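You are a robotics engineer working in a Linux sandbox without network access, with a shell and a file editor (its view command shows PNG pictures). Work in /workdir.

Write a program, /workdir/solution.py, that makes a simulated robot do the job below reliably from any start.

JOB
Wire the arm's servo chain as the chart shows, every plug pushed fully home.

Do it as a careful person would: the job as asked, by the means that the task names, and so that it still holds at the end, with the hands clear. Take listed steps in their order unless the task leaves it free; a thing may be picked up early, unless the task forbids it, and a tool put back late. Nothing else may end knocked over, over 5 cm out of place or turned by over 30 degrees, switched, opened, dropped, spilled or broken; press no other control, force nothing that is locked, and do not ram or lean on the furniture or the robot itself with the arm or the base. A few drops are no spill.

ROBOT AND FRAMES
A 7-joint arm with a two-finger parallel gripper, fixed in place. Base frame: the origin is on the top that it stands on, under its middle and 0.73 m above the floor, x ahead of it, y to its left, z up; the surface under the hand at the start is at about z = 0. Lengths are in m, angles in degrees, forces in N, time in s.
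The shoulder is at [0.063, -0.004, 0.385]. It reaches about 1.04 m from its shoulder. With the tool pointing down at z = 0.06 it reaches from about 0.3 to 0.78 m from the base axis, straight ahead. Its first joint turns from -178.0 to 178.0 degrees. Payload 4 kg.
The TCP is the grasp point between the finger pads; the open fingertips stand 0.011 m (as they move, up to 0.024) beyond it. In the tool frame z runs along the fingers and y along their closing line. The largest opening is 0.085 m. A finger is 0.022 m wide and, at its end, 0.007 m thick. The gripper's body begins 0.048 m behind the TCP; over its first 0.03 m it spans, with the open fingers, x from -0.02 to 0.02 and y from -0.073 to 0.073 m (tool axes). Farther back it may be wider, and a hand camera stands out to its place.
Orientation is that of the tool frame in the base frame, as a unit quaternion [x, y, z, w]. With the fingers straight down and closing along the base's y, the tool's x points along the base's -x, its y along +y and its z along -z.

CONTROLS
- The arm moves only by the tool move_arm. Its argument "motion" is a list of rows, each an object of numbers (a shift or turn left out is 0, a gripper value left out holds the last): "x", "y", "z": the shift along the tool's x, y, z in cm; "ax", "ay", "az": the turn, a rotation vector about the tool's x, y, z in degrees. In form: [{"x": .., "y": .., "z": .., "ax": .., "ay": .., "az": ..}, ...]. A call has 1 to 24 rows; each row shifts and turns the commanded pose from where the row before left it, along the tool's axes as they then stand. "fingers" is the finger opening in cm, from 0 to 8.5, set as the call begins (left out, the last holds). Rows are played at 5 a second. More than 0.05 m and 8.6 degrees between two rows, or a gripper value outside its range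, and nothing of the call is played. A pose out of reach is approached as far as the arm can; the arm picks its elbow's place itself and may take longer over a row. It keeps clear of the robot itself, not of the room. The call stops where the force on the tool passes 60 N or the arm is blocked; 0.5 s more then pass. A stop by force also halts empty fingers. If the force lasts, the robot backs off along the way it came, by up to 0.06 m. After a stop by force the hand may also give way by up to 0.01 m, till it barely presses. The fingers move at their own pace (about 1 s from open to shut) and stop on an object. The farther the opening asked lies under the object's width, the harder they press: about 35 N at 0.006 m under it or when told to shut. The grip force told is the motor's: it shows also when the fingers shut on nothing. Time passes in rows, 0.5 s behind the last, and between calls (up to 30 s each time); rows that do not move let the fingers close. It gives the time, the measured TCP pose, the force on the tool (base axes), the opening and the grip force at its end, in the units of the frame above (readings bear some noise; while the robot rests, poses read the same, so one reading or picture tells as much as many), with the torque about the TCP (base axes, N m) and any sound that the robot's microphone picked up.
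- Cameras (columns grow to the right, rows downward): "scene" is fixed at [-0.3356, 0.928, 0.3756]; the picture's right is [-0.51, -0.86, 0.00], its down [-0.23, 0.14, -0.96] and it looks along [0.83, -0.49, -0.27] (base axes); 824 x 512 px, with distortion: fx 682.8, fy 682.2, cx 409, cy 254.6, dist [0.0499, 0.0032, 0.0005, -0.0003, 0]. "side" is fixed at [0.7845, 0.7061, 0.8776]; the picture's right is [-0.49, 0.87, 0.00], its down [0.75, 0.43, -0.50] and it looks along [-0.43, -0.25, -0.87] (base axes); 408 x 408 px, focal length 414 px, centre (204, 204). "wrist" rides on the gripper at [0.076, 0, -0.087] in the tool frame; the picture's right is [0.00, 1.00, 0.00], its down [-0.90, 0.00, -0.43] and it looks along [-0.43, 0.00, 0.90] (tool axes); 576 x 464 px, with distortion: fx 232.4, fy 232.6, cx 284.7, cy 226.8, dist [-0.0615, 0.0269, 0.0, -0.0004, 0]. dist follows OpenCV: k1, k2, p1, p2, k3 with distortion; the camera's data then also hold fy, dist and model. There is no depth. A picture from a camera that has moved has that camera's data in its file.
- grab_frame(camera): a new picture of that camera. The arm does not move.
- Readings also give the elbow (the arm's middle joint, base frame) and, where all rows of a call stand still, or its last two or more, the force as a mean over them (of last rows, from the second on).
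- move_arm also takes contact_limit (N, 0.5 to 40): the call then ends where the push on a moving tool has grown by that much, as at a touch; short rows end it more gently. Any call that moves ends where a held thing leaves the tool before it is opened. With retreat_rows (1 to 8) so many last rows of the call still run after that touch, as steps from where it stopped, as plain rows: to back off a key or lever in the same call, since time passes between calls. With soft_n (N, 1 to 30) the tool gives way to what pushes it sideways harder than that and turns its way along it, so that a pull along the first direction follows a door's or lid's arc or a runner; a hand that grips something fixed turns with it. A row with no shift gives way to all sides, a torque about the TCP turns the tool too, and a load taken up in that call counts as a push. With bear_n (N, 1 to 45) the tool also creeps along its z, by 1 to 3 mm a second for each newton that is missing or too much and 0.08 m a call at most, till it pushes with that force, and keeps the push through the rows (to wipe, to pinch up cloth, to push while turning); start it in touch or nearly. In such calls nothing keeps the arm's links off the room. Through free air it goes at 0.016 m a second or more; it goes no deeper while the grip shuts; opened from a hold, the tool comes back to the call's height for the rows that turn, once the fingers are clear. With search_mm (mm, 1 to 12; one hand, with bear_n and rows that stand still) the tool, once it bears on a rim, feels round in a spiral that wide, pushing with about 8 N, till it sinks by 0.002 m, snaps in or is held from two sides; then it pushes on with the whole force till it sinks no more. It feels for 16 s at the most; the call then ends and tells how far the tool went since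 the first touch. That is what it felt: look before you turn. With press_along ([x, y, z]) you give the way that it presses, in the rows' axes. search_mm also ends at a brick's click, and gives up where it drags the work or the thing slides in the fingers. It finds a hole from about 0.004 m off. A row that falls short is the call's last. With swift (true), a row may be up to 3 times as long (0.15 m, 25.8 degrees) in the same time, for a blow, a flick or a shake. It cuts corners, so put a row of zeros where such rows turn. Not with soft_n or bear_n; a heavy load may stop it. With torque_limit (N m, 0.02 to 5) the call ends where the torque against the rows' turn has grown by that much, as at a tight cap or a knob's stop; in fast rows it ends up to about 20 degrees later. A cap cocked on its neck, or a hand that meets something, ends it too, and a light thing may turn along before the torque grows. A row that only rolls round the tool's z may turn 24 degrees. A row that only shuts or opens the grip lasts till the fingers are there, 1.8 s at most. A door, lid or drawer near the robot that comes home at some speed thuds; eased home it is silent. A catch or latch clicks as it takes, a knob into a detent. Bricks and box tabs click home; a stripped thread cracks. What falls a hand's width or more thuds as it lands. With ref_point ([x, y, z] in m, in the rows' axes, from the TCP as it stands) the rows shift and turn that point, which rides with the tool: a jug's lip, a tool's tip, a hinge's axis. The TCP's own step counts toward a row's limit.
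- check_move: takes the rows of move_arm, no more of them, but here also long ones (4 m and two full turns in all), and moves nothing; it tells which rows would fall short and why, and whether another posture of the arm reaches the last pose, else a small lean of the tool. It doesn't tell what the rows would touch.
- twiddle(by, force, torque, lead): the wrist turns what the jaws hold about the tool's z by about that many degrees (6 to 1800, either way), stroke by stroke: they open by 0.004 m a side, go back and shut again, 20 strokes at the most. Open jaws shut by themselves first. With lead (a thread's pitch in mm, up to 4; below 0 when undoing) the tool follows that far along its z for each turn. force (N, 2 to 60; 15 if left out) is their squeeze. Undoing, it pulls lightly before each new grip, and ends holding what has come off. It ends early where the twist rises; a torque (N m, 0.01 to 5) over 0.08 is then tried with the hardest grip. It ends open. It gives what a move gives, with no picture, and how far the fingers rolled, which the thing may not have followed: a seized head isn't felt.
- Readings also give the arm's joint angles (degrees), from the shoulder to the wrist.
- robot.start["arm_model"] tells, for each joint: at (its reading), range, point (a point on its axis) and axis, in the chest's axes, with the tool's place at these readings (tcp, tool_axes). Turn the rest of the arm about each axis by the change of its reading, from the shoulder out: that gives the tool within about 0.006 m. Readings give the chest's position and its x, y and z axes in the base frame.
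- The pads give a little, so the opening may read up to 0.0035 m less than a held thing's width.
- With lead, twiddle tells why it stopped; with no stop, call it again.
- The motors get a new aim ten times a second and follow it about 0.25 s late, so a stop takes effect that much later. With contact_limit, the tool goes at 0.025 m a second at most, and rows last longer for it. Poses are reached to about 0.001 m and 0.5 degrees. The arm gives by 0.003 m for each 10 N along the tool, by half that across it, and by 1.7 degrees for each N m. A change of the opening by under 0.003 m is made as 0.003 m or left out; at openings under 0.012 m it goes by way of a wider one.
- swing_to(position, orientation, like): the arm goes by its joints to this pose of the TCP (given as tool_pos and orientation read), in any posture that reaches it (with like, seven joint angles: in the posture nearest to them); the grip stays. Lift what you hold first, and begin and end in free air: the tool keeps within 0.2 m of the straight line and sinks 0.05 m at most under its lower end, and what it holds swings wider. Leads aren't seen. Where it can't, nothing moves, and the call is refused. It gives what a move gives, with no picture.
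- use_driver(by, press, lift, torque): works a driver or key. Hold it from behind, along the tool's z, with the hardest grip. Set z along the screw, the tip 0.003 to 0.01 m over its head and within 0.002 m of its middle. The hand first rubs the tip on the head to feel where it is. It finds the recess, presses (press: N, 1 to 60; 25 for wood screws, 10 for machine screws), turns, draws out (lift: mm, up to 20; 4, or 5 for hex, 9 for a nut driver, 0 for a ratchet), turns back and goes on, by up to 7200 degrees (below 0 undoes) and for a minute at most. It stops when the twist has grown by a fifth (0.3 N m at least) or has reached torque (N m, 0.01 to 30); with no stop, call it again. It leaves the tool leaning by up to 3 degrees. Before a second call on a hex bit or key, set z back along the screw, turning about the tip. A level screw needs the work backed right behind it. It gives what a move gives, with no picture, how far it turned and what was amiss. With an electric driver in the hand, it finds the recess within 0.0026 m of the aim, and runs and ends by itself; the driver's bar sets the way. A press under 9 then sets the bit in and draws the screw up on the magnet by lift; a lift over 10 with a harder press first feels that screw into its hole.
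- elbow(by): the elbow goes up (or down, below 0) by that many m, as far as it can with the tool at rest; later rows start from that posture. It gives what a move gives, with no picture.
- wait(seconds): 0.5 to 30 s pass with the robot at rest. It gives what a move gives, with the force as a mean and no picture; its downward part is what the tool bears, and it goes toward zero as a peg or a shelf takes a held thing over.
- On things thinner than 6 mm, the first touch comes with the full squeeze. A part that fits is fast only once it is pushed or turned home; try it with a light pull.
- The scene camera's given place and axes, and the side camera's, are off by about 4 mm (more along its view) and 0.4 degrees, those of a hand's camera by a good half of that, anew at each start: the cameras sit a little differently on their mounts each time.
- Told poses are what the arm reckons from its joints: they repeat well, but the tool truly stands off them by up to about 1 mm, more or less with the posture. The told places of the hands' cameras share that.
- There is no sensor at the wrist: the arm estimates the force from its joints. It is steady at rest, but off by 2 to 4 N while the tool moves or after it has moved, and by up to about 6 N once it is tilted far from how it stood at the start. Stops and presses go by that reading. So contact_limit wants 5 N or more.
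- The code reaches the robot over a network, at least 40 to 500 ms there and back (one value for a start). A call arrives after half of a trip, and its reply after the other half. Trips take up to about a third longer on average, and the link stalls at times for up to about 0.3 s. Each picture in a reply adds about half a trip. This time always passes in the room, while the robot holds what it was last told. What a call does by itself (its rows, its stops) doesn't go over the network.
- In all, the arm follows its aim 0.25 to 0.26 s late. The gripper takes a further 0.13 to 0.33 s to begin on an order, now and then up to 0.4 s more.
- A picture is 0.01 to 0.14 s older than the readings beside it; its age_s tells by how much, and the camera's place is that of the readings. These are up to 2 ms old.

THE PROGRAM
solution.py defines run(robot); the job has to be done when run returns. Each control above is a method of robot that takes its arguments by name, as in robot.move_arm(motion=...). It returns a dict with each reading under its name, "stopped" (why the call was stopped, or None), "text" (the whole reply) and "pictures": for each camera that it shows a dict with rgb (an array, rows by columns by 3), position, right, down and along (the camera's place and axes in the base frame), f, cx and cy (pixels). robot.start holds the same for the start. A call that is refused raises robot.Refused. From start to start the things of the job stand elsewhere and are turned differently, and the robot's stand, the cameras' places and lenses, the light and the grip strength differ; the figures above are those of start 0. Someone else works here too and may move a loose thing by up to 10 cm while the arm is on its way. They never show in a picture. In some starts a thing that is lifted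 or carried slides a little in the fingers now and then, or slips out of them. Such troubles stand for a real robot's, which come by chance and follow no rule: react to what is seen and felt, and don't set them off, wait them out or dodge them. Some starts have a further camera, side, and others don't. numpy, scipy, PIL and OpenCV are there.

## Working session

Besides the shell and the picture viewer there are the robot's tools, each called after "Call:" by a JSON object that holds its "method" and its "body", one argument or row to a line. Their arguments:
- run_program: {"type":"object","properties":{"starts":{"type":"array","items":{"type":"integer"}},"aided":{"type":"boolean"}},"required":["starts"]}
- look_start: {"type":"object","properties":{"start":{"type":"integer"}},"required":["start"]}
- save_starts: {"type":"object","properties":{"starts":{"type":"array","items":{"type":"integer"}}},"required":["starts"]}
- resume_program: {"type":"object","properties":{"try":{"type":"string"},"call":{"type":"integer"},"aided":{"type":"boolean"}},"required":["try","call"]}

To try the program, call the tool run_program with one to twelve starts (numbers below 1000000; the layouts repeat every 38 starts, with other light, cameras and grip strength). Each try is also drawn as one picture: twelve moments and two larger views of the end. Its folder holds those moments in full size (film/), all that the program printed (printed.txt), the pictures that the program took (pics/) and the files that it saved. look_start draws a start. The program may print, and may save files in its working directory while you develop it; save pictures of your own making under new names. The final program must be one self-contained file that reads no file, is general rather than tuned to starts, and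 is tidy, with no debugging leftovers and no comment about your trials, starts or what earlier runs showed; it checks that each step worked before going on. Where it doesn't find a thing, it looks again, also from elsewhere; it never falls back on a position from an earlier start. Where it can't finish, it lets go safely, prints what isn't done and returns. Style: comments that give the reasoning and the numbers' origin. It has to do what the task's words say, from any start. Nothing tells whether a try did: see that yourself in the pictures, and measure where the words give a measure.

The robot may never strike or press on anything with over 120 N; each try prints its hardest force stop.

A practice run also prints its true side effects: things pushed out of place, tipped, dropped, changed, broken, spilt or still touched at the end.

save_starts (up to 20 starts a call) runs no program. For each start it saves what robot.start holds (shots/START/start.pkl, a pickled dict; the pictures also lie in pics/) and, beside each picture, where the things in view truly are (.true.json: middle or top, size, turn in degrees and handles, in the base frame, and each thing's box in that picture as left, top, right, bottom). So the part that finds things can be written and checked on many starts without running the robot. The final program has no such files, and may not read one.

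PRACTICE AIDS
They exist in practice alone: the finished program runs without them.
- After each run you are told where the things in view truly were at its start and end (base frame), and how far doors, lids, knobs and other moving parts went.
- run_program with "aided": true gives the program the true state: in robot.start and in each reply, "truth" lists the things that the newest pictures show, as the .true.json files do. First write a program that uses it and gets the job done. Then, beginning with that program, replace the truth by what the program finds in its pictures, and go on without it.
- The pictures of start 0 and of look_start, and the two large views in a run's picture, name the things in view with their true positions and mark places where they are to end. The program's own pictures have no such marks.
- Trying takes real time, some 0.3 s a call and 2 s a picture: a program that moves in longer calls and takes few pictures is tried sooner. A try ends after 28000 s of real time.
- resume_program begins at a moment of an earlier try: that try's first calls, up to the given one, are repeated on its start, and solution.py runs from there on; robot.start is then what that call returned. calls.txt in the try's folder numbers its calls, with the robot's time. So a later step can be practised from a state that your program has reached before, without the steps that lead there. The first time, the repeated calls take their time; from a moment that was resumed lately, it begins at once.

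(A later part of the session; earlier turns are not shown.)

```bash
cd /workdir; sed -n 1,290p src/g_job.py
```

```text
# ---------------------------------------------------------------------------- the job

class Retry(Exception):
    """A step did not work out; the hand is empty, and a new look will tell how to go on."""


def locate_rail(arm):
    """Find the rail, work in its frame from then on, and return the servos' numbers."""
    views = [View(picture, on_hand=name == "wrist")
             for name, picture in arm.robot.start["pictures"].items()]
    rough = find_rail(views)
    high = arm.goal.copy()
    high[2] = max(high[2], 0.33)  # the fingers pass over the chart, which is 0.265 m high
    arm.move(arm.drawn_in(high), fingers=WIDE_OPEN)
    bearing = np.arctan2(high[1], high[0])
    for swing in np.radians([0, 45, -45, -90, 90]):
        if rough is not None:
            break
        arm.move(np.array([*(0.5 * heading(bearing + swing) + 0.4 * UP), high[3] + swing, 0, 0]))
        views.append(View(arm.picture()))
        rough = find_rail(views)
    if rough is None:
        raise Trouble("the rail of modules is not to be seen")
    arm.use_frame(rough)
    # From 0.41 m the whole rail is in the picture. The later places are for a second look.
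    for x, y in ((0.09, 0.25), (0.09, 0.10), (0.17, 0.20), (0.03, 0.35)):
        arm.move(arm.drawn_in(camera_pose((x, y, 0.41))))
        arm.raise_elbow()
        rough = find_rail([View(arm.picture())])
        if rough is None:
            continue
        arm.use_frame(rough)
        pictures = []
        for along, yaw in zip(np.linspace(0.06, 0.46, 5), np.radians([30, -30, 0, 30, -30])):
            # From 0.21 m, half way between above and in front.
            eye = (0, along, SOCKET_Z) + 0.21 * np.sqrt(0.5) * (heading(yaw) + UP)
            arm.move(arm.drawn_in(camera_pose(eye, yaw, np.radians(25))))
            pictures.append(arm.picture())
        measured = measure_rail(pictures, rough)
        if measured is None:
            continue
        arm.use_frame(measured[0])
        arm.mount = measured[1]
        numbers = read_servo_numbers([View(picture, *measured) for picture in pictures])
        if numbers is not None:
            return numbers
    raise Trouble("the sockets or the servos' numbers could not be made out")


def connections(numbers):
    """The chart's leads, for servos that stand in this order: name, colour and two sockets."""
    inlet = {number: BUS_SOCKET + 1 + 2 * place for place, number in enumerate(numbers)}
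    chart = [("battery DC to controller DC", "red", DC_SOCKETS),
             ("BUS to 1 IN", "white", (BUS_SOCKET, inlet[1]))]
    for number in (1, 2, 3):
        name = f"{number} OUT to {number + 1} IN"
        chart.append((name, "white", (inlet[number] + 1, inlet[number + 1])))
    return chart


def socket_ends(lead, sockets):
    """Which plug goes to which socket, so that the loop between them is not twisted."""
    steps = np.diff(lead.cable, axis=0)
    angles = np.unwrap(np.arctan2(steps[:, 1], steps[:, 0]))
    # From the first socket along the rail, a loop turns left by half a turn.
    # Where the cable is nearly straight, the plugs' places along the rail decide.
    leftwards = angles[-1] - angles[0] + 3 * (lead.plugs[1].pose[1] - lead.plugs[0].pose[1])
    return list(zip(lead.plugs, sorted(sockets, reverse=bool(leftwards < 0))))


def left_behind(mate, socket):
    """How a plug will lie once the other end of its lead is in this socket.

    It slides a little towards the rail and turns its tail to the top of the loop, which
    is about half a cable's length out.
    """
    x, y = 0.85 * mate.pose[0], mate.pose[1]
    yaw = np.arctan2(0.6 * (SOCKET_Y[socket] - y), max(0.17 - x, 0.01))
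    return Plug(mate.colour, np.array([x, y, BODY_HALF[2], yaw, 0, 0]))


@dataclass
class Seat:
    """A plug that has snapped into its socket."""
    plug: Plug
    hold: np.ndarray  # the tool's pose that pushed it home
    gap: float = 0.0  # by how much it seems to stand out
    fit: float = 1.0  # how well it matches a plug that is square in the socket
    # An unlatched plug stands out by 3 mm and often askew; gaps are seen to 1.5 mm.
    most_gap: float = 0.002
    least_fit: float = 0.72
    undisturbed: bool = True  # no lead was handled since it was last pushed

    @property
    def looks_home(self):
        return self.gap <= self.most_gap and self.fit >= self.least_fit


class Job:
    """Looks, decides on one step, does it, and looks again, till the chain is wired."""

    # The hand camera's place and the hand's pitch in degrees: a row straight over the
    # sockets and a row over the bench's edge, so that most places are seen from three sides.
    SURVEY = [(0.05, 0.04, 0.30, -10), (0.24, 0.13, 0.32, -3), (0.05, 0.26, 0.30, -10),
              (0.24, 0.39, 0.32, -3), (0.05, 0.48, 0.30, -10)]
    GUARD = 8  # N: above the force reading's drift, and about what pulls a plug out
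    ON_SIDE = 0.01545  # the fingers read 15.9 mm across an upright plug, 15.0 on its side
    OVER_PLUG = 0.017 * UP  # lifts the fingertips from a hold to above a lying plug
    PATIENCE = 14  # steps in a row that bring no further plug home: four rounds of tries

    def __init__(self, arm, chart):
        self.arm, self.chart = arm, chart
        self.partner = {a: b for _, _, pair in chart for a, b in (pair, pair[::-1])}
        self.seats = {}  # by socket, in the order that they were filled
        self.joined = set()  # sockets that were seen to have one cable with their partner
        self.plugs, self.leads, self.views = [], [], []  # as of the last survey
        self.tries = collections.Counter()  # by socket

    # -- looking

    def survey(self):
        """Find all five leads anew; if one is missing, look again from between the places."""
        arm, findings = self.arm, []
        for offset in ((0, 0, 0), (0.05, 0.07, -0.03), (0.02, -0.08, -0.02)):
            views = []
            for *eye, pitch in self.SURVEY if arm.goal[1] < RAIL_MIDDLE else self.SURVEY[::-1]:
                pose = arm.drawn_in(camera_pose(np.add(eye, offset), 0.0, np.radians(pitch)))
                arm.move(pose, fingers=WIDE_OPEN)
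                views.append(arm.look())
            plugs, leads = [], []
            for colour in NOSE:
                evidence = Evidence(views, colour)
                if not findings:
                    self.check_seats(evidence)
                seated = [seat.plug for seat in self.seats.values() if seat.plug.colour == colour]
                count = sum(kind == colour for _, kind, _ in self.chart)
                found, paired = find_leads(evidence, seated, self.leads, count)
                plugs += found
                leads += paired
            doubt = len(self.chart) - len(leads) + (self.mismatched(leads) is not None)
            cost = 2 * UNPAIRED * doubt + sum(lead.cost for lead in leads)
            findings.append((cost, plugs, leads, views))
            if not doubt:
                break
        _, self.plugs, self.leads, self.views = min(findings, key=lambda finding: finding[0])
        self.joined &= set(self.seats)
        for _, _, pair in self.chart:
            if any(lead.sockets == set(pair) for lead in self.leads):
                self.joined.update(pair)

    def check_seats(self, evidence):
        """Note how far each seated plug stands out, and forget those that have come out."""
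        for socket, seat in list(self.seats.items()):
            plug = seat.plug
            if plug.colour == evidence.colour:
                outline = Outline(evidence, plug.pose[:3], 0.0007)
                gaps = np.arange(0.0, NOSE[plug.colour], 0.0005)
                fits = [outline.contrast(shifted(plug.pose, (gap, 0, 0))) for gap in gaps]
                seat.gap, seat.fit = gaps[np.argmax(fits)], max(fits)
                if seat.fit < 0.3:  # 0.6 to 0.9 with a plug, about 0 without
                    print(f"The plug has come out of socket {socket}.")
                    del self.seats[socket]

    def mismatched(self, leads):
        """The later of two seats that should be joined but hold two different leads, or None."""
        halves = [lead.sockets for lead in leads]
        for socket in reversed(self.seats):
            if {socket} in halves and {self.partner[socket]} in halves:
                return self.seats[socket]
        return None

    def around(self, *own):
        return Surroundings(self.plugs, self.leads, *own)

    def look_closely(self, plug, pose):
        """The plug as two near views show it; the second is from over the grasp's pose."""
        arm, axes = self.arm, tool_axes(pose)
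        over = shifted(pose, -0.085 * axes[:, 2])  # the open fingers stay above the modules
        asides = [shifted(over, side * axes[:, 1] + 0.015 * UP) for side in (-0.06, 0.06)]
        arm.move(arm.drawn_in(min(asides, key=arm.overreach)))
        arm.raise_elbow()
        views = [arm.look()]
        arm.move(arm.drawn_in(over))
        views.append(arm.look())
        near, both = (Outline(Evidence(some, plug.colour), plug.pose[:3], 0.001)
                      for some in (views, views + self.views))
        found = both.plug_near(plug.pose)
        if near.contrast(found.pose) < 0.5 or np.linalg.norm((found.pose - plug.pose)[:2]) > 0.006:
            raise Retry("the plug is no longer where it was seen")
        return found

    # -- handling

    def take(self, grasp):
        """Close the fingers at the grasp, and check by their opening what they hold."""
        arm, way = self.arm, grasp.way_in
        back = -tool_axes(grasp.pose)[:, 2]
        arm.move(shifted(way[0], 0.075 * back), fingers=grasp.opening, rest=2)
        landed = arm.move(*way, contact_limit=10)
        if landed:
            arm.grip(0.0)
        # The pads give by up to 3.5 mm, and a cable caught beside the thing adds 4 mm.
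        if not landed or not grasp.width - 0.0035 < arm.opening < grasp.width + 0.003:
            way_back = (shifted(pose, self.OVER_PLUG) for pose in (arm.goal, way[0]))
            self.let_go(grasp.opening, *way_back)
            raise Retry("the fingers did not close on the lead alone")

    def expect_plug(self, otherwise):
        """Check that a plug is still between the fingers."""
        if abs(self.arm.opening - PLUG_WIDTH) > 0.003:
            self.let_go(NARROW)
            raise Retry(otherwise)

    def let_go(self, opening, *way_out):
        """Open no wider than needed, go this way, and then leave along the fingers.

        A cable that is bent round a finger clings to it and would tear its plugs out.
        If the hand feels one, it gives way to its pull till the cable falls off.
        """
        arm = self.arm
        arm.grip(opening)
        arm.move(*way_out, contact_limit=self.GUARD)
        low = arm.goal
        for _ in range(4):
            idle = arm.force
            clear = shifted(low, (low[2] - CLEAR_HEIGHT) * tool_axes(low)[:, 2])
            if arm.move(clear, contact_limit=self.GUARD):
                return
            pull = (arm.force - idle) * (1, 1, 0)
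            low = shifted(low, 0.03 * pull / max(np.linalg.norm(pull), 1.0))
            low[[0, 2]] = np.maximum(low[[0, 2]], 0.05)  # off the seated plugs and the bench
            arm.move(low, contact_limit=self.GUARD)
        raise Trouble("the hand is caught in a cable")

    def shift(self, lead, plug):
        """Drag a plug along the bench to where it can be picked."""
        arm, around = self.arm, self.around(plug)
        plan = plan_shift(arm, around, lead, plug)
        if plan is None:
            raise Retry("no way to get at the plug")
        grasp, end = plan
        self.look_closely(plug, grasp.pose)
        self.take(grasp)
        way = (shifted(pose, 0.002 * UP) for pose in (grasp.pose, end))
        arm.move(*way, contact_limit=self.GUARD)
        # A plug that its cable turns back may jam between jaws that open only a little.
        wider = [opening for opening in (0.038, 0.048) if around.hard_gap(end, opening) > 0]
        # Back the same way, just over the plug, so that any cable pushed along lies slack again.
        way_back = [shifted(pose, self.OVER_PLUG)
                    for pose in (arm.goal, grasp.pose, grasp.way_in[0])]
        self.let_go(max([grasp.opening] + wider), *way_back)

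    def plug_in(self, lead, seen, socket):
        """Take a loose plug to a socket and push it home; if it is hemmed in, only shift it."""
        arm, around = self.arm, self.around(seen)
        grasp = plan_pick(arm, around, seen, socket)
        if grasp is not None:
            plug = self.look_closely(seen, grasp.pose)
            grasp = plan_pick(arm, around, plug, socket)
        if grasp is None:
            self.shift(lead, seen)
            return
        seat = seat_pose(arm, around, plug, grasp.pose, socket)
        self.take(grasp)
        # The plug lies in the hand as the hand really stood, but centred between the pads.
        missed = (arm.pose - grasp.pose)[:3] @ tool_axes(grasp.pose) * (1, 0, 1)
        seat = shifted(seat, tool_axes(seat) @ missed)
        # Out as the jaws came in, but never nose first, and back from under any cable.
        tail = heading(plug.pose[3])
        out = grasp.entry - min(grasp.entry @ tail, 0.0) * tail
        free = shifted(grasp.pose, out + around.over_nose(plug, out) * tail + 0.001 * UP)
        free = arm.drawn_in(free)
        front = shifted(seat, (NOSE[plug.colour] + 0.012, 0, 0))
        rise = around.carry_height(free, front)
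        way_out = [grasp.way_in[1], shifted(grasp.pose, out), free,
                   shifted(free, max(rise - plug.pose[2] - out[2], 0) * UP)]
        if plug.colour == "white" and arm.opening < self.ON_SIDE:
            self.turn_over(lead, plug, grasp.pose, way_out)
            raise Retry("the plug lay on its side")
        over_front = shifted(front, (rise - SOCKET_Z) * UP)
        carried = arm.move(*way_out, over_front, front, contact_limit=self.GUARD)
        self.expect_plug("the plug slipped out of the fingers")
        seat = self.push_home(seat, socket, plug.colour, around) if carried else None
        if seat is not None:
            pose = np.array([*home_point(socket), 0, 0, seat[5]])
            self.seats[socket] = Seat(Plug(plug.colour, pose, socket=socket), seat)
            self.let_go(NARROW)
            return
```

```bash
cd /workdir; sed -n 290,545p src/g_job.py; cat dev/hook.py; cat tr.sh
```

```text
            return
        # Lay it back where it was, to take it afresh.
        above = arm.goal.copy()
        above[2] = max(above[2], way_out[-1][2])
        arm.move(above, way_out[-1], shifted(free, -out[2] * UP), contact_limit=self.GUARD)
        self.let_go(grasp.opening)
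        raise Retry("the plug did not go in as it was held" if carried else "the cable was caught")

    def turn_over(self, lead, plug, hold, way_out):
        """Right a held plug that lay on its side, as it does where its loop stands on edge.

        Drawn away from its mate the loop lies flat, and let go just over the bench the
        plug follows it. Which side is its top does not show, so the hand leans by turns.
        """
        arm, mate = self.arm, lead.mate(plug)
        ends = []
        for cost, moved in free_places(arm, self.around(plug), lead, plug):
            apart = min(np.linalg.norm(moved.pose[:2] - mate.pose[:2]), 0.12)
            ends.append((cost - 15 * apart, carried_to(hold, plug, moved)))
        end = min(ends, key=lambda end: end[0], default=(0.0, hold))[1]
        roll = np.radians(30) * (-1) ** self.tries.total()
        low = arm.drawn_in(hand_pose(fingertips(end) + 0.014 * UP, end[3], end[4], roll, NARROW))
        over = np.array([*low[:2], way_out[-1][2], *low[3:]])
        arm.move(*way_out, over, low, contact_limit=self.GUARD)
        self.let_go(0.04)

    def push_home(self, seat, socket, colour, around):
        """Push the held plug in till it snaps; the pose that did it, or None with it drawn back."""
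        arm, nose = self.arm, NOSE[colour]
        tip = socket_point(socket) - (nose, 0, 0)
        # The socket takes a nose that is up to 2 mm off and 4 degrees askew.
        offsets = ((0, 0), (0, 0), (0, 0.003), (0, -0.003), (0.002, 0), (-0.002, 0))
        for attempt, offset in enumerate(offsets):
            if attempt == 1:
                seat = self.square_up(seat, socket, around)
            aim = shifted(seat, (0, *offset))
            before = shifted(aim, (nose + 0.005, 0, 0))
            arm.move(before, step=0.01)
            aim[1:3] += (arm.goal - arm.pose)[1:3]  # against the cable's pull
            outcome, gap = self.press(aim, nose, rim=nose - 0.0022)
            # A plug that is tilted in the fingers wedges; rocked the right way it slides on.
            for pitch in np.radians([6, -6, 12]):
                if outcome == "stuck":
                    outcome, gap = self.press(rocked(aim, tip, pitch), gap)
            if outcome == "stuck" and nose - gap > 0.008:
                outcome, gap = self.press_afresh(seat, gap)
            if outcome == "home":
                return seat
            arm.move(before, step=0.008)
            if outcome == "slid" or (outcome == "stuck" and attempt):
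                break
        return None

    def square_up(self, seat, socket, around):
        """Press the plug flat on the bench, as it may have tilted or slid in the fingers.

        Returns the pose that seats it as it then lies in the hand.
        """
        arm, low = self.arm, plan_squaring(self.arm, around, seat, socket)
        if low is None:
            return seat
        high = shifted(low, (SOCKET_Z + 0.004 - BODY_HALF[2]) * UP)
        arm.move(high, contact_limit=self.GUARD)
        arm.move(low, step=0.01, contact_limit=15)
        arm.grip(arm.opening - 0.0022)  # a seventh of the full squeeze lets it turn in the pads
        arm.move(shifted(low, -0.0035 * UP), step=0.004, pressing=True)
        arm.grip(0.0)
        seat = shifted(seat, tool_axes(seat) @ tool_axes(low).T @ UP * (arm.pose[2] - low[2]))
        arm.move(high, shifted(seat, (0.03, 0, 0)), step=0.02)
        self.expect_plug("the plug slipped out of the fingers")
        return seat

    def press(self, seat, gap, rim=np.inf):
        """Push ever harder over this gap to the seat and ease off; the outcome and the gap left.

        The plug ends "home", "blocked" with a gap over `rim`, "stuck" inside the socket,
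        or it has "slid" back between the pads.
        """
        arm, outcome = self.arm, "stuck"
        idle = arm.force[0]
        goal = shifted(seat, (gap, 0, 0))
        # A plug needs up to 24 N and some friction; from about 30 N on it slides in the pads.
        for wanted in (13, 18, 23, 27, 30):
            # The arm gives 0.7 mm and tips by 0.09 degrees for each N.
            goal[0] -= 0.0007 * max(wanted - (arm.force[0] - idle), 2)
            goal[4] = seat[4] + np.radians(0.09) * wanted * (wanted > 13)
            arm.move(goal.copy(), step=0.004, pressing=True)
            gap = arm.pose[0] - seat[0]
            if arm.hears("snap"):
                outcome = "home"
            elif arm.force[0] - idle > 13 and gap > rim:
                outcome = "blocked"
            elif gap < -0.003:
                outcome = "slid"
            if outcome != "stuck":
                break
        arm.move(shifted(seat, (gap, 0, 0)), step=0.005, pressing=True)
        return outcome, gap

    def press_afresh(self, seat, gap):
        """Let go of a plug that is in deep enough to stay, hold it anew and press again."""
        arm, gap = self.arm, max(gap, 0.003)
        arm.grip(PLUG_WIDTH + 0.004)
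        arm.move(shifted(seat, (gap, 0, 0)), step=0.005)
        arm.grip(0.0)
        self.expect_plug("the plug fell out of the socket")
        return self.press(seat, gap)

    def take_seated(self, seat):
        """Hold a plug that is in its socket."""
        hold = Grasp(shifted(seat.hold, (seat.gap, 0, 0)), NARROW, PLUG_WIDTH, 0.0, np.zeros(3))
        grasp = self.around(seat.plug).entered(self.arm, hold, SOCKET_Z + BODY_HALF[2])
        if grasp.cost == np.inf:
            grasp = hold  # the touch stops the hand if there is no room
        self.arm.move(shifted(grasp.pose, 0.12 * UP))
        self.arm.raise_elbow()
        self.take(grasp)

    def push_again(self, seat):
        """Push a plug that may have been drawn out a little."""
        seat.undisturbed = True
        self.take_seated(seat)
        if self.press(seat.hold, seat.gap)[0] != "home":
            # No snap under the full force: if it stays as it is, it was home already.
            seat.most_gap = np.clip(seat.gap + 0.001, 0.002, 0.0035)
            seat.least_fit = min(seat.fit - 0.1, seat.least_fit)
        self.let_go(NARROW)

    def pull_out(self, seat):
        """Draw a plug out of its socket and lay it down in front."""
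        self.take_seated(seat)
        out = shifted(self.arm.goal, (0.04, 0, 0))
        self.arm.move(out, step=0.008)
        del self.seats[seat.plug.socket]
        down = shifted(out, (0.02, 0, BODY_HALF[2] + 0.003 - SOCKET_Z))
        self.arm.move(down, contact_limit=self.GUARD)
        self.let_go(NARROW)

    # -- deciding

    def open_ends(self):
        """For each lead that is not wired yet: it, and its loose plugs with their sockets."""
        for lead in self.leads:
            if len(lead.sockets) == 1:
                seated, loose = sorted(lead.plugs, key=lambda plug: plug.socket is None)
                if self.partner[seated.socket] not in self.seats:
                    yield lead, [(loose, self.partner[seated.socket])]
        for colour in NOSE:
            leads = [lead for lead in self.leads
                     if lead.plugs[0].colour == colour and not lead.sockets]
            pairs = [pair for _, kind, pair in self.chart
                     if kind == colour and self.seats.keys().isdisjoint(pair)]
            # The white leads are all alike, so each goes to the sockets that it lies nearest to.
            ways = np.subtract.outer([sum(plug.pose[1] for plug in lead.plugs) for lead in leads],
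                                     [SOCKET_Y[list(pair)].sum() for pair in pairs])
            for i, j in zip(*optimize.linear_sum_assignment(ways ** 2)):
                yield leads[i], socket_ends(leads[i], pairs[j])

    def next_move(self):
        """The lead, plug and socket to go on with.

        The chart says what is joined to what, not when. So a begun lead is finished, and
        of the others one comes first whose loop will not lie over loose plugs. Each plug
        so covered costs 1, and the other costs are weighed against that.
        """
        def effort(plug, socket, *own):
            grasp = plan_pick(self.arm, self.around(*own), plug, socket)
            return 2.0 if grasp is None else min(grasp.cost, 2.0)

        choices = []
        for lead, ends in self.open_ends():
            others = [other for other in self.leads if other is not lead]
            loose = np.array([plug.pose[1] for other in others for plug in other.plugs
                              if plug.socket is None])
            # A lead drags along what lies across it, so the one with the shorter way goes first.
            crossed = any(distance.cdist(lead.cable[:, :2], other.cable[:, :2]).min() < TRACE_STEP
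                          for other in others if not other.sockets)
            dragging = crossed * max(abs(plug.pose[1] - SOCKET_Y[socket]) for plug, socket in ends)
            for (plug, socket), (mate, last) in zip(ends, ends[::-1]):
                low, high = sorted(SOCKET_Y[[socket, self.partner[socket]]])
                # The jaws need 30 mm beside a plug.
                cost = ramp(np.minimum(loose - low, high - loose), -0.03, 0.01).sum()
                cost += 0.3 * effort(plug, socket, plug) + 0.4 * self.tries[socket]
                if mate is plug:
                    cost -= 2.0
                else:
                    # The mate must not end under the first plug; once tied it is hard to shift.
                    apart = abs(mate.pose[1] - SOCKET_Y[socket])
                    cost += 0.6 * effort(left_behind(mate, socket), last, plug, mate)
                    cost += ramp(apart, 0.055, 0.025) - apart + 12 * dragging
                choices.append((cost, lead, plug, socket))
        if not choices:
            raise Retry("a lead was not found")
        return min(choices, key=lambda choice: choice[0])[1:]

    def faults(self):
        """What is not as the chart shows, in words."""
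        faults = []
        for name, _, pair in self.chart:
            if not self.seats.keys() >= set(pair):
                faults.append(f"{name} is not plugged in")
            elif not all(self.seats[socket].looks_home for socket in pair):
                faults.append(f"a plug of {name} is not fully home")
            elif not self.joined >= set(pair):
                faults.append(f"the cable of {name} could not be followed from end to end")
        return faults

    def disturbed(self):
        return [seat for _, seat in sorted(self.seats.items()) if not seat.undisturbed]

    def step(self):
        """Mend what has come loose or is wrong, or else see to the next plug."""
        proud = [seat for seat in self.seats.values() if not seat.looks_home]
        wrong = self.mismatched(self.leads)
        if proud:
            self.push_again(proud[0])
        elif wrong is not None:
            self.pull_out(wrong)
        elif not self.faults():
            # A tug on a cable can draw a plug out by 1 mm, which is too little to be seen.
            for seat in self.disturbed():
                self.push_again(seat)
        else:
            lead, plug, socket = self.next_move()
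            for seat in self.seats.values():
                seat.undisturbed = False
            self.tries[socket] += 1
            # After two failures the same grasp is unlikely to do better: change how it lies.
            if self.tries[socket] % 3 == 0:
                self.shift(lead, plug)
            else:
                self.plug_in(lead, plug, socket)

    def work(self):
        most, setbacks = 0, 0
        self.survey()
        while setbacks < self.PATIENCE and (self.faults() or self.disturbed()):
            try:
                self.step()
            except Retry as reason:
                print(f"Looking again: {reason}.")
            self.survey()
            setbacks = 0 if len(self.seats) > most else setbacks + 1
            most = max(most, len(self.seats))


def run(robot):
    arm, job = Arm(robot), None
    try:
        job = Job(arm, connections(locate_rail(arm)))
        job.work()
    except (Trouble, robot.Refused) as reason:
        print(f"Stopped: {reason}.")
        arm.withdraw()
    faults = job.faults() if job else ["nothing is wired"]
    print(f"Not done: {'; '.join(faults)}." if faults else "The chain is wired, all plugs home.")


# ---- development hooks
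import pickle as _pk, time as _tm, traceback as _tb
_run=run
def run(robot):
    L=dict(pics=[],ev=[]); F=open('trace.txt','w'); st={'truth':None,'clock':0}
    def say(*a):
        F.write('%6.1f '%st['clock']+' '.join(str(x) for x in a)+'\n'); F.flush()
    def f6(p): return '(%.1f %.1f %.1f|%.0f %.0f %.0f)'%(*(np.array(p[:3])*1e3),*np.degrees(p[3:6]))
    def picture(self):
        o=self.robot.grab_frame(camera='wrist'); p=o['pictures']['wrist']
        st['truth']=o.get('truth')
        if 'heard' in o['text']: say(' !pic',[l for l in o['text'].splitlines() if 'heard' in l])
        L['pics'].append(dict({k:v for k,v in p.items() if k!='rgb'},truth=o.get('truth'),frame=self.frame.copy(),mount=self.mount.copy(),tool=self.pose,opening=self.opening,clock=st['clock']))
        return p
    Arm.picture=picture
    om=Arm.move
    def move(self,*poses,**k):
        r=om(self,*poses,**k); st['clock']=self.reply['clock']
        if k.get('pressing') or not r or self.heard or np.linalg.norm(self.pose[:3]-self.goal[:3])>0.005:
            if not r or any('snap' not in h for h in self.heard): say(' !'+('stop%.0f'%np.linalg.norm(self.force) if not r else '')+','.join(h[7:] for h in self.heard))
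            say('   mv',f6(self.goal),'at',f6(self.pose),'F',np.round(self.force,1),'w %.1f'%(self.opening*1e3),self.reply['stopped'] or '',self.heard or '')
        return r
    Arm.move=move
    def wrapm(cls,name,fn):
        o=getattr(cls,name)
        def w(self,*a,**k):
            n0=len(L['pics']); t=_tm.process_time()
            if name=='push_home': st['verbose']=True
            try: r=o(self,*a,**k)
            except Retry as e:
                say(name,'RETRY',e,'pics',n0,len(L['pics'])); raise
            finally: st['verbose']=False
            fn(self,a,r,n0,_tm.process_time()-t); return r
        setattr(cls,name,w)
    def sv(self,a,r,n0,t):
        L['ev'].append(dict(kind='survey',pics=(n0,len(L['pics'])),seated={k:(p.plug.colour,p.plug.pose) for k,p in self.seats.items()},holds={k:p.hold for k,p in self.seats.items()},chart=self.chart,leads=[([(p.colour,p.pose,p.socket,p.fit) for p in l.plugs],l.cable,l.cost) for l in self.leads]))
        say('survey',len([e for e in L['ev'] if e['kind']=='survey'])-1,'pics',n0,len(L['pics']),'cpu %.0f'%t,'q3=%.0f'%self.arm.reply['joint angles'][2],'costs',[round(l.cost) for l in self.leads],[sorted(l.sockets) for l in self.leads if l.sockets],'gaps',' '.join('%d:%.1f/%.2f'%(k,p.gap*1e3,p.fit) for k,p in self.seats.items()))
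        if len(L['pics'])-n0>5: say(' re%d'%((len(L['pics'])-n0)//5-1)+('' if len(self.leads)==5 else 'L%d'%len(self.leads)))
    wrapm(Job,'survey',sv)
    def lc(self,a,r,n0,t):
        L['ev'].append(dict(kind='close',pics=(n0,len(L['pics'])),colour=r.colour,guess=a[0].pose,pose=r.pose)); say(' close',f6(r.pose),'pics',n0)
    wrapm(Job,'look_closely',lc)
    wrapm(Job,'next_move',lambda self,a,r,n0,t: say('next','%d<-(%.0f %.0f %.0f|%.0f)'%(r[2],*(r[1].pose[:3]*1e3),np.degrees(r[1].pose[3]))))
    wrapm(Job,'take',lambda self,a,r,n0,t: say(' take p%.0f r%.0f o%.0f c%.1f w%.1f'%(*np.degrees(a[0].pose[4:]),a[0].opening*1e3,a[0].cost,self.arm.opening*1e3)+(' e%.0f,%.0f,%.0f'%tuple(turn_z(-a[0].pose[3])@a[0].entry*1e3) if a[0].entry.any() else '')))
    wrapm(Job,'plug_in',lambda *a: None)
    wrapm(Job,'push_again',lambda self,a,*r: say(' AGAIN%d g%.1f'%(a[0].plug.socket,a[0].gap*1e3)))
    wrapm(Job,'pull_out',lambda self,a,*r: say(' PULLED%d'%a[0].plug.socket))
    wrapm(Job,'shift',lambda self,a,r,n0,t: say(' shifted to',f6(self.arm.goal)))
    def inhand(arm,tag):
        arm.picture(); t=st['truth']
        if not t: return
        best=None
        for th in (t if isinstance(t,list) else t['things']):
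            if th['name'] in('bus plug','power plug'):
                c=seen_from(arm.frame,np.array([th['centre']]))[0]
                d=(c-arm.pose[:3])@tool_axes(arm.pose)
                if best is None or np.linalg.norm(d-(0,0,.02))<np.linalg.norm(best[0]-(0,0,.02)): best=d,np.degrees(wrap(np.radians(th['yaw']-90)-arm.frame[2]-arm.pose[3])),th['tilt']
        if best: say(' %s#%d'%(tag,len(L['pics'])-1),'[%.0f %.0f %.0f y%.0f t%.0f]'%(*(best[0]*1e3),best[1],best[2]))
    ot=Job.take
    def tk(self,*a,**k):
        return ot(self,*a,**k)
    Job.take=tk
    op=Job.push_home
    def ph(self,*a,**k):
        inhand(self.arm,'pre'); return op(self,*a,**k)
    Job.push_home=ph
    wrapm(Job,'press',lambda self,a,r,n0,t: say(' '+r[0]+('%.0f'%(r[1]*1e3) if r[0]!='home' else '')))
    wrapm(Job,'press_afresh',lambda self,a,r,n0,t: say(' afreshed'))
    def sq(self,a,r,n0,t):
        say(' SQ%.1f'%((r[2]-a[0][2])*1e3) if r is not a[0] else ' noSQ'); inhand(self.arm,'sq')
    wrapm(Job,"square_up",sq)
    wrapm(Job,'turn_over',lambda self,a,r,n0,t: say(' TURNED',f6(self.arm.goal)))
    if globals().get('EXPERIMENT'): EXPERIMENT(locals())
    try: _run(robot)
    except Exception:
        say(_tb.format_exc()); print('CRASH')
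    finally: _pk.dump(L,open('log.pkl','wb'))
# only the steps that were not plain
for r in "$@"; do echo "== $r"; grep -v -e survey -e '   mv' -e ' close' /workdir/runs/$r/trace.txt | cut -c8-100 | sed 's/take p-\?0 r-\?0 o32 c-\?0.0/take/; s/plug_in RETRY.*//; s/ pics.*//' | tr '\n' ';' | sed -E 's/ take( p-?[0-9]+ r-?[0-9]+ o26 c[01].[0-9])? w1[56].[0-9]; stuck-?[01]; AGAIN[0-9] g[0-9.]+;//g' | sed 's/next /\n/g' | sed 's/ y-\?[012] t\(8[89]\|9[0-4]\)\]/]/g' | grep -v -E '^[0-9]+<-[^;]*; take( p-?[0-9]+ r-?0 o[0-9]+ c0.[0-4])? w1[56].[0-9];( pre#[0-9]+ \[-?[0-9] -?[01] (19|2[0123])\];)? home;$' | grep -v -E '^[0-9]+<-[^;]*; take( p-?[0-9]+ r-?0 o[0-9]+ c0.[0-4])? w1[56].[0-9]; home;$' | sed -E 's/ take( p-?[0-9]+ r-?[0-9]+ o26 c[01].[0-9])? w1[56].[0-9]; stuck-?[0-3]; AGAIN[0-9] g[0-9.]+;//g' | cut -c1-330; done
```

```bash
cd /workdir; sh tr.sh 029_start115 029_start119 029_start121 029_start75 029_start120 2>&1 | cut -c1-260 | head -90; cat dev/t34.py; cat dev/lib.py; cat dev/top.py; cat dev/t11.py
```

```text
== 029_start115

3<-(81 169 8|47); take w16.0; home; re2; re2; take p0 r0 o26 c0.2 w16.0; !pop; PULLED3;
2<-(118 155 8|68); take w16.0; home;
5<-(33 184 8|28);
5<-(25 202 12|27);look_closely RETRY the plug is no longer where it was seen;shift RETRY the plug is no longer where it was seen;;
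5<-(25 202 12|27);look_closely RETRY the plug is no longer where it was seen;shift RETRY the plug is no longer where it was seen;
5<-(25 202 12|26); take p0 r0 o26 c0.1 w16.0; stuck10; AGAIN3 g10.5; take p0 r0 o26 c0.1 w16.0; stuck9; AGAIN3 g9.5; take p0 r0 o26 c0.1 w16.0; stuck9; AGAIN3 g9.5;
5<-(24 210 17|22); take p0 r-8 o32 c1.5 w3.2; !stop3; shifted to (62.0 246.6 188.8|15 -0 -8);
5<-(27 214 8|13); take p0 r0 o32 c1.3 w3.2; !stop3pop; shifted to (59.9 223.0 189.9|11 0 0);
4<-(30 234 8|24); take p0 r0 o13 c0.6 w3.2; shifted to (72.1 252.3 190.0|26 -0 0);
4<-(63 280 11|16); take w16.0; !stop2; shifted to (50.0 252.8 190.0|16 -0 0);
4<-(101 308 8|47); take p0 r0 o22 c0.5 w16.0; home;
== 029_start119

2<-(45 176 8|27); take p0 r0 o20 c0.9 w3.2 e-12,-21,9; shifted to (75.6 168.4 190.0|26 -0 -0);
9<-(228 519 8|-85); take p30 r0 o32 c0.5 w16.0; shifted to (236.2 431.2 170.5|-85 30 0); take p0 r0 o26 c0.0 w16.0; stuck11; AGAIN8 g12.0; take p0 r0 o26 c0.0 w16.0; stuck11; AGAIN8 g12.0; take p0 r0 o26 c0.0 w16.0; stuck11; AGAIN8 g12.0; take p0 r0 o26 c0.0 w
== 029_start121

9<-(58 597 8|-6); take p-6 r0 o32 c0.9 w16.0; home;
8<-(43 547 8|-54); take p0 r-8 o25 c0.6 w16.0; !stop4; shifted to (81.9 527.2 188.5|-54 -0 -8); re1L4; re2L4;next_move RETRY a lead was not found; re2L4;next_move RETRY a lead was not found; re2;next_move RETRY a lead was not found; re2L4;next_move RETRY a lea
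== 029_start75

7<-(156 431 8|-32); take p0 r0 o22 c0.8 w16.5 e16,-0,0; blocked16; SQ-0.5; blocked15; blocked15; blocked16; blocked15; blocked15; !stop4;; take p0 r0 o26 c0.1 w16.0; stuck8; AGAIN6 g9.0; take p0 r0 o26 c0.1 w16.0; stuck9; AGAIN6 g9.0; take p0 r0 o26 c0.1 w16.0
7<-(24 378 8|-31); take p0 r-8 o20 c0.7 w3.1; shifted to (68.3 378.6 188.6|-35 -0 -8);
7<-(85 381 8|-45); take w16.0; shifted to (87.6 378.8 190.1|-45 0 0);
== 029_start120

9<-(155 491 8|-0); take w15.9; shifted to (157.7 490.5 190.1|-0 0 0);
5<-(100 182 8|-17); take p0 r0 o32 c0.3 w15.9 e0,-16,12; home;
9<-(139 505 8|-1); take w15.9; shifted to (142.3 505.4 190.1|-1 0 -0);
9<-(107 531 8|-53); take w15.9; shifted to (108.9 528.5 190.1|-53 0 -0);
from lib import *
ims=[]
for name,k,s in (('029_start119',14,8),('029_start75',None,6),('029_start115',None,3)):
    r=Run(name)
    if k is None:
        import re
        for l in open(r.d+'/trace.txt'):
            m=re.search(r'survey (\d+) .* %d:(9|10)\.'%s,l)
            if m: k=int(m.group(1)); break
    vs=r.views(k)[:5]; ev=Evidence(vs,'white'); pose=np.array([*home_point(s),0,0,0])
    o=Outline(ev,pose[:3],0.0007)
    print(name,k,np.round([o.contrast(shifted(pose,(g,0,0))) for g in np.arange(0,0.013,0.001)],2))
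    row=[]
    for v,l in zip(vs,ev.layers):
        a,off=crop(v,pose[:3],30,4); draw_plug(a,v,pose,sc=4,off=off); b,_=crop(v,pose[:3],30,4,img=l[...,0]*l[...,1]); row.append(np.vstack([a,b]))
    ims.append(np.hstack(row))
cv2.imwrite('/workdir/m.png',np.vstack(ims))
import glob,sys,pickle,time,json
sys.path.insert(0,'/workdir/dev')
from mont import mont
_src=''.join(open(f).read() for f in sorted(glob.glob('/workdir/src/[a-y]_*.py')))
open('/workdir/dev/sol.py','w').write(_src)
import sol
from sol import *
def true_plugs(truths,frame):
    out={}
    for t in truths:
        if not t: continue
        for th in (t if isinstance(t,list) else t['things']):
            if th['name'] in('bus plug','power plug'):
                c=seen_from(frame,np.array([th['centre']]))[0]; yaw=wrap(np.radians(th['yaw']-90)-frame[2])
                c=c+heading(yaw)*(0.0025 if th['name']=='bus plug' else 0.001)
                out[tuple(th['centre'])]=('white' if th['name']=='bus plug' else 'red',c,yaw,th['tilt'],th['size'],th['foot_top_z'])
    return list(out.values())
def draw_plug(im,v,pose,col=(0,0,255),sc=1,off=(0,0)):
    p=Plug('white',pose); c=grid([-1,1],[-1,1],[-1,1])
    px=((v.project(pose[:3]+(c*BODY_HALF)@p.axes.T)-off+0.5)*sc-0.5)
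    if np.abs(px).max()>5000: return
    for i,j in itertools.combinations(range(8),2):
        if np.abs(c[i]-c[j]).sum()==2: cv2.line(im,tuple((px[i]*16).astype(int)),tuple((px[j]*16).astype(int)),col,1,cv2.LINE_AA,4)
def crop(v,c,half=24,sc=5,img=None):
    o=np.round(v.project(c)).astype(int)-half
    src=np.clip(v.rgb[...,::-1],0,255) if img is None else np.dstack([img]*3)*255
    src=cv2.copyMakeBorder(src.astype(np.uint8),200,200,200,200,0)
    o=np.clip(o,-200,500)
    return cv2.resize(src[o[1]+200:o[1]+200+2*half,o[0]+200:o[0]+200+2*half],None,fx=sc,fy=sc,interpolation=cv2.INTER_CUBIC),o
import os
class Run:
    def __init__(s,name):
        s.d=f'/workdir/runs/{name}'; s.L=pickle.load(open(s.d+'/log.pkl','rb'))
        s.files=[f for f in sorted(glob.glob(s.d+'/pics/*_wrist.png'),key=lambda f:int(os.path.basename(f).split('_')[0])) if not os.path.basename(f).startswith('000')]
        s.surveys=[e for e in s.L['ev'] if e['kind']=='survey']
    def pic(s,i): return dict(s.L['pics'][i],rgb=cv2.imread(s.files[i])[...,::-1].copy())
    def view(s,i,on_hand=True):
        p=s.pic(i); return View(p,p['frame'],p['mount'],on_hand)
    def views(s,k): return [s.view(i) for i in range(*s.surveys[k]['pics'])]
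    def truth(s,a,b): return true_plugs([p['truth'] for p in s.L['pics'][a:b]],s.L['pics'][a]['frame'])
    def drawn(s,k,which=2,lines=True):
        v=s.views(k)[which]; im=v.rgb[...,::-1].astype(np.uint8).copy()
        cols=[(0,255,255),(255,0,0),(255,0,255),(0,140,255),(255,255,0),(0,255,0)]
        for (pl,cab,c),col in zip(s.surveys[k]['leads'] if lines else [],cols):
            for q in v.project(cab[::2]):
                if abs(q).max()<2000: cv2.circle(im,tuple(np.round(q).astype(int)),1,col,-1)
        return im
from lib import *
# python top.py RUN k1 k2 ... : full-bench top views of surveys (rail at the bottom, y grows to the left)
def top(r,k,px=0.0009,z=0.01,lines=True):
    vs=r.views(k)[:5]
    xs=np.arange(0.36,-0.02,-px); ys=np.arange(0.66,-0.10,-px)
    P=plane((0,0,z),(0,1,0),(1,0,0),ys,xs)
    best=np.full(P.shape[:2],9.); im=np.zeros(P.shape[:2]+(3,),np.float32)
    for v in vs:
        d=np.linalg.norm(P[...,:2]-(v.position[:2]-(0.05,0)),axis=-1)+9*(v.sample(v.clear,P)<0.99)
        m=d<best; im[m]=v.sample(v.rgb,P)[m]; best[m]=d[m]
    im=np.ascontiguousarray(np.clip(im[...,::-1],0,255).astype(np.uint8))
    cols=[(0,255,255),(255,0,0),(255,0,255),(0,140,255),(255,255,0),(0,255,0)]
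    for (pl,cab,c),col in zip(r.surveys[k]['leads'] if lines else [],cols):
        for q in cab[::2]: cv2.circle(im,(int((0.66-q[1])/px),int((0.36-q[0])/px)),1,col,-1)
    cv2.putText(im,'s%d'%k,(5,20),0,0.6,(0,255,255),2)
    return im
if __name__=='__main__':
    ims=[];r=None
    for a in sys.argv[1:]:
        if 'start' in a: r=Run(a)
        else: ims.append(top(r,int(a),px=0.0012))
    if len(ims)%2: ims.append(ims[0]*0)
    cv2.imwrite('/workdir/m.png',np.vstack([np.hstack(ims[i:i+2]) for i in range(0,len(ims),2)]))
from lib import *
class A:
    def reaches(s,p): return True
    def overreach(s,p): return -1
def leads_of(r,k):
    return [Lead(tuple(Plug(c,p,f,s) for c,p,s,f in pl),cab,c) for pl,cab,c in r.surveys[k]['leads']]
if __name__=='__main__':
  for name,ks in (('012_start0',(4,5)),('012_start1',(3,4,6,7,8)),('012_start4',(3,5,7))):
    r=Run(name)
    for k in ks:
        leads=leads_of(r,k)
        for l in leads:
            for p in l.plugs:
                if p.socket is None and p.pose[1]<0.33:
                    t=time.time(); ar=Surroundings(leads,l,p); g=plan_pick(A(),ar,p,3)
                    print(name,k,np.round(p.pose[:3]*1e3),round(np.degrees(p.pose[3])),None if g is None else ('c%.2f o%.0f'%(g.cost,g.opening*1e3),np.round(np.degrees(g.pose[4:]-p.pose[4:])),np.round(turn_z(-g.pose[3])@g.entry*1e3)),'%.1fs'%(time.time()-t))
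```

```bash
cd /workdir/dev; python t34.py; ls /workdir/runs | tail -40; df -h /workdir | tail -1
```

```text
029_start119 14 [0.7  0.7  0.71 0.7  0.7  0.71 0.72 0.74 0.75 0.79 0.79 0.8  0.8 ]
029_start75 10 [0.71 0.7  0.71 0.69 0.69 0.69 0.68 0.69 0.7  0.72 0.71 0.7  0.69]
029_start115 17 [0.55 0.56 0.58 0.56 0.55 0.56 0.55 0.57 0.58 0.62 0.62 0.62 0.61]
023_start31
023_start32
023_start34
023_start36
023_start7
024_start31
025_start29
026_start12
026_start15
026_start16
026_start21
026_start28
026_start29
026_start31
026_start32
026_start34
026_start6
026_start8
026_start9
027_start46
027_start53
027_start54
027_start66
027_start67
027_start69
027_start70
027_start72
028_start67
029_start114
029_start115
029_start116
029_start117
029_start118
029_start119
029_start120
029_start121
029_start123
029_start124
029_start125
029_start75
/dev/vda        252G  6.0G   76G   8% /
```

View /workdir/m.png

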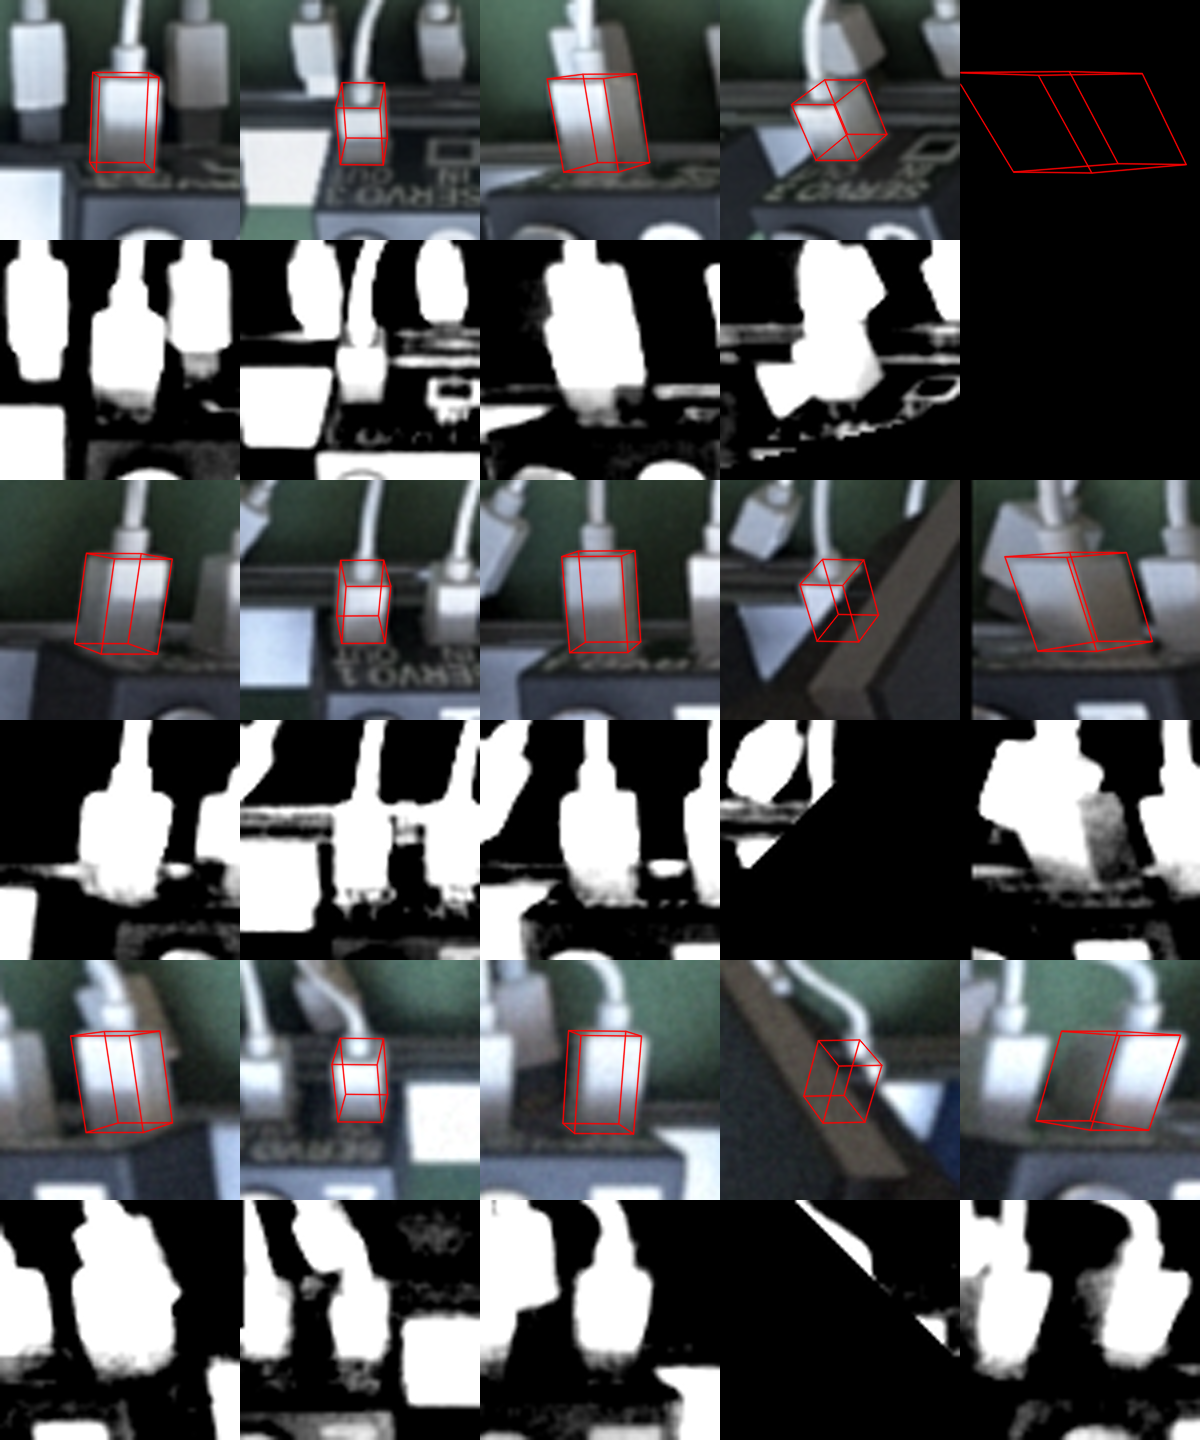

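```bash
cd /workdir; grep -H -B0 -A0 -E "AGAIN" runs/02[3-9]*/trace.txt | wc -l; for f in runs/02[0-9]*/trace.txt; do grep -v '   mv' $f | grep -B1 AGAIN | grep -A1 ' home' | grep AGAIN | sed "s|^|$f |"; done | head -40; grep -h survey runs/029_start114/trace.txt | tail -2
```

```text
569
 684.5 survey 11 pics 93 98 cpu 10 q3=-8 costs [8, 8, 8, 8, 9] [[4, 7], [2, 5], [8, 9], [3, 6], [0, 1]] gaps 1:0.5/0.89 0:0.0/0.89 6:0.0/0.91 3:0.0/0.83 5:0.0/0.90 2:0.0/0.93 9:0.0/0.83 8:0.0/0.93 4:0.0/0.92 7:0.0/0.93
 921.3 survey 12 pics 98 103 cpu 12 q3=-8 costs [8, 8, 8, 8, 9] [[3, 6], [2, 5], [8, 9], [4, 7], [0, 1]] gaps 1:0.5/0.89 0:0.0/0.89 6:0.0/0.91 3:0.0/0.85 5:0.0/0.91 2:0.0/0.93 9:0.0/0.84 8:0.0/0.93 4:0.0/0.92 7:0.0/0.93
```

```bash
cd /workdir; for f in runs/0*/trace.txt; do grep -v '   mv' $f | grep -B2 AGAIN | grep -A2 -E ' (home|snap)$' | grep AGAIN | sed "s|^|$f |"; done | head -40; echo; grep -H survey runs/0*/trace.txt | grep -E ' [0-9]+:([2-9]|1[0-9])\.[0-9]' | sed -E 's/ pics.*gaps/ /; s/ [0-9]+:[01]\.[05](\/[0-9.]+)?//g' | sed 's/runs.//; s/.trace.txt: *[0-9.]* survey//' | tr '\n' ';' | cut -c1-3500
```

```text
015_start2 8  7:2.0/0.76;015_start2 9  7:2.0/0.78;015_start2 10  7:2.0/0.80;015_start2 11  3:5.0/0.71 6:2.5/0.82 5:4.0/0.70 2:5.0/0.70 7:4.0/0.59;015_start2 12  3:5.0/0.73 6:3.0/0.82 5:4.5/0.68 2:5.0/0.71 7:4.0/0.63;015_start2 14  7:2.0/0.78;015_start2 16  3:5.0/0.71 6:2.5/0.80 5:4.0/0.67 2:5.0/0.69 7:4.0/0.63;015_start2 17  3:5.0/0.71 6:3.0/0.82 5:4.5/0.66 2:5.0/0.68 7:4.5/0.61;015_start2 18  3:4.5/0.72 6:2.5/0.82 5:4.5/0.66 2:5.0/0.70 7:4.5/0.59;015_start2 19  2:2.0/0.91 7:2.0/0.84;015_start2 27  3:5.0/0.71 6:2.5/0.83 5:4.5/0.68 2:5.0/0.70 7:4.5/0.74;015_start3 3  8:2.0/0.90;015_start3 4  8:2.0/0.90;015_start3 5  8:2.0/0.90;015_start3 6  8:2.0/0.91 3:2.0/0.91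;015_start3 7  8:2.0/0.89;015_start3 8  8:2.0/0.90 2:2.0/0.93;015_start3 9  8:2.0/0.90 2:2.0/0.93;015_start3 10  1:2.0/0.90 8:2.0/0.89 3:2.0/0.82 2:2.0/0.92;017_start11 5  1:2.0/0.89;017_start11 6  1:2.0/0.90 3:2.0/0.93;017_start11 7  3:2.0/0.93;017_start11 8  1:2.0/0.89 3:2.0/0.83;017_start11 9  1:2.0/0.88 3:2.0/0.83;017_start11 10  1:2.0/0.89;017_start11 11  1:2.0/0.89;017_start11 12  1:2.0/0.89;017_start11 13  8:2.0/0.92;017_start11 14  1:2.0/0.88 3:2.0/0.83 8:2.0/0.91;017_start11 15  6:2.0/0.75 8:2.0/0.92;017_start11 16  1:2.0/0.87 8:2.0/0.92;017_start11 17  1:2.0/0.88 8:2.0/0.92;017_start11 18  8:2.0/0.92;017_start11 19  1:2.0/0.88 8:2.0/0.91;017_start11 20  1:2.0/0.89 8:2.0/0.91;017_start13 18  1:2.0/0.89;017_start13 19  1:2.0/0.89;017_start13 20  1:2.0/0.88;017_start13 21  1:2.0/0.89;017_start13 22  1:2.0/0.90;017_start13 23  1:2.0/0.89;021_start10 19  1:2.0/0.90;022_start14 3  8:2.0/0.91;022_start14 8  8:2.0/0.92 7:2.0/0.93;022_start22 3  3:2.0/0.91;022_start22 4  3:2.0/0.92 6:2.0/0.92;022_start22 5  6:2.0/0.93;022_start22 6  6:2.0/0.93 7:2.0/0.92;022_start22 7  3:2.0/0.85 6:2.0/0.92 4:2.0/0.90 7:2.0/0.92 8:2.0/0.91;022_start22 8  6:2.0/0.92;022_start22 9  7:2.0/0.91 8:2.0/0.91;022_start22 10  3:2.0/0.82 7:2.0/0.91 8:2.0/0.90 2:2.0/0.91;022_start24 5  3:2.0/0.91;022_start24 6  3:2.0/0.90;022_start24 8  1:2.0/0.90;022_start24 9  3:2.0/0.90;023_start19 3  1:2.0/0.87;023_start19 4  1:2.0/0.86 8:2.0/0.93;023_start19 6  1:2.0/0.87;023_start19 7  3:2.0/0.94;023_start29 2  8:2.0/0.90;023_start29 3  8:2.0/0.89 3:2.0/0.92;023_start29 4  8:2.0/0.90 6:2.0/0.93;023_start29 5  8:2.0/0.89 3:2.0/0.92;023_start29 6  8:2.0/0.90 3:2.0/0.91 2:2.0/0.92;023_start29 7  8:2.0/0.89 3:2.0/0.85 2:2.0/0.93;023_start29 8  8:2.0/0.90 2:2.0/0.92 7:2.0/0.91;023_start29 9  3:2.0/0.87 2:2.0/0.92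;023_start29 10  8:2.0/0.89 2:2.0/0.93 7:2.0/0.91;023_start29 11  8:2.0/0.90 3:2.0/0.78 2:2.0/0.92 7:2.0/0.92;023_start29 12  8:2.0/0.90 3:2.0/0.76 6:2.0/0.77 2:2.0/0.92 7:2.0/0.91;023_start29 13  8:2.0/0.90 3:2.0/0.77 6:2.0/0.77 2:2.0/0.92 4:2.0/0.91 7:2.0/0.91;023_start29 14  3:2.0/0.80 6:2.0/0.79 2:2.0/0.90 7:2.0/0.91;023_start29 15  8:2.0/0.91 3:2.0/0.76 6:2.0/0.79 2:2.0/0.92 7:2.0/0.91;023_start29 16  8:2.0/0.91 3:2.0/0.79 6:2.0/0.79 2:2.0/0.92 7:2.0/0.91 1:2.0/0.91;023_start34 12  7:2.0/0.94;023_start34 13  7:2.0/0.93;023_start7 8  1:2.0/0.87;025_start29 0  8:2.0/0.90 3:2.0/0.78 6:2.0/0.80 2:2.0/0.93 7:2.0/0.92;025_start29 1  8:2.0/0.91 2:2.0/0.92 1:2.0/0.91;026_start12 1  3:2.0/0.92;026_start12 6  9:2.0/0.83;026_start12 7  3:2.0/0.84;026_start12 11  9:2.0/0.83;026_start15 7  1:2.0/0.91;026_start15 11  1:2.0/0.93;026_start15 13  1:2.0/0.87;026_start15 14  1:2.0/0.95;026_start15 15  1:2.0/0.92;026_start15 17  1:2.0/0.95;026_start28 9  1:2.0/0.93;026_start28 10  1:2.0/0.94;026_start28 11  1:2.0/0.94;026_start28
```

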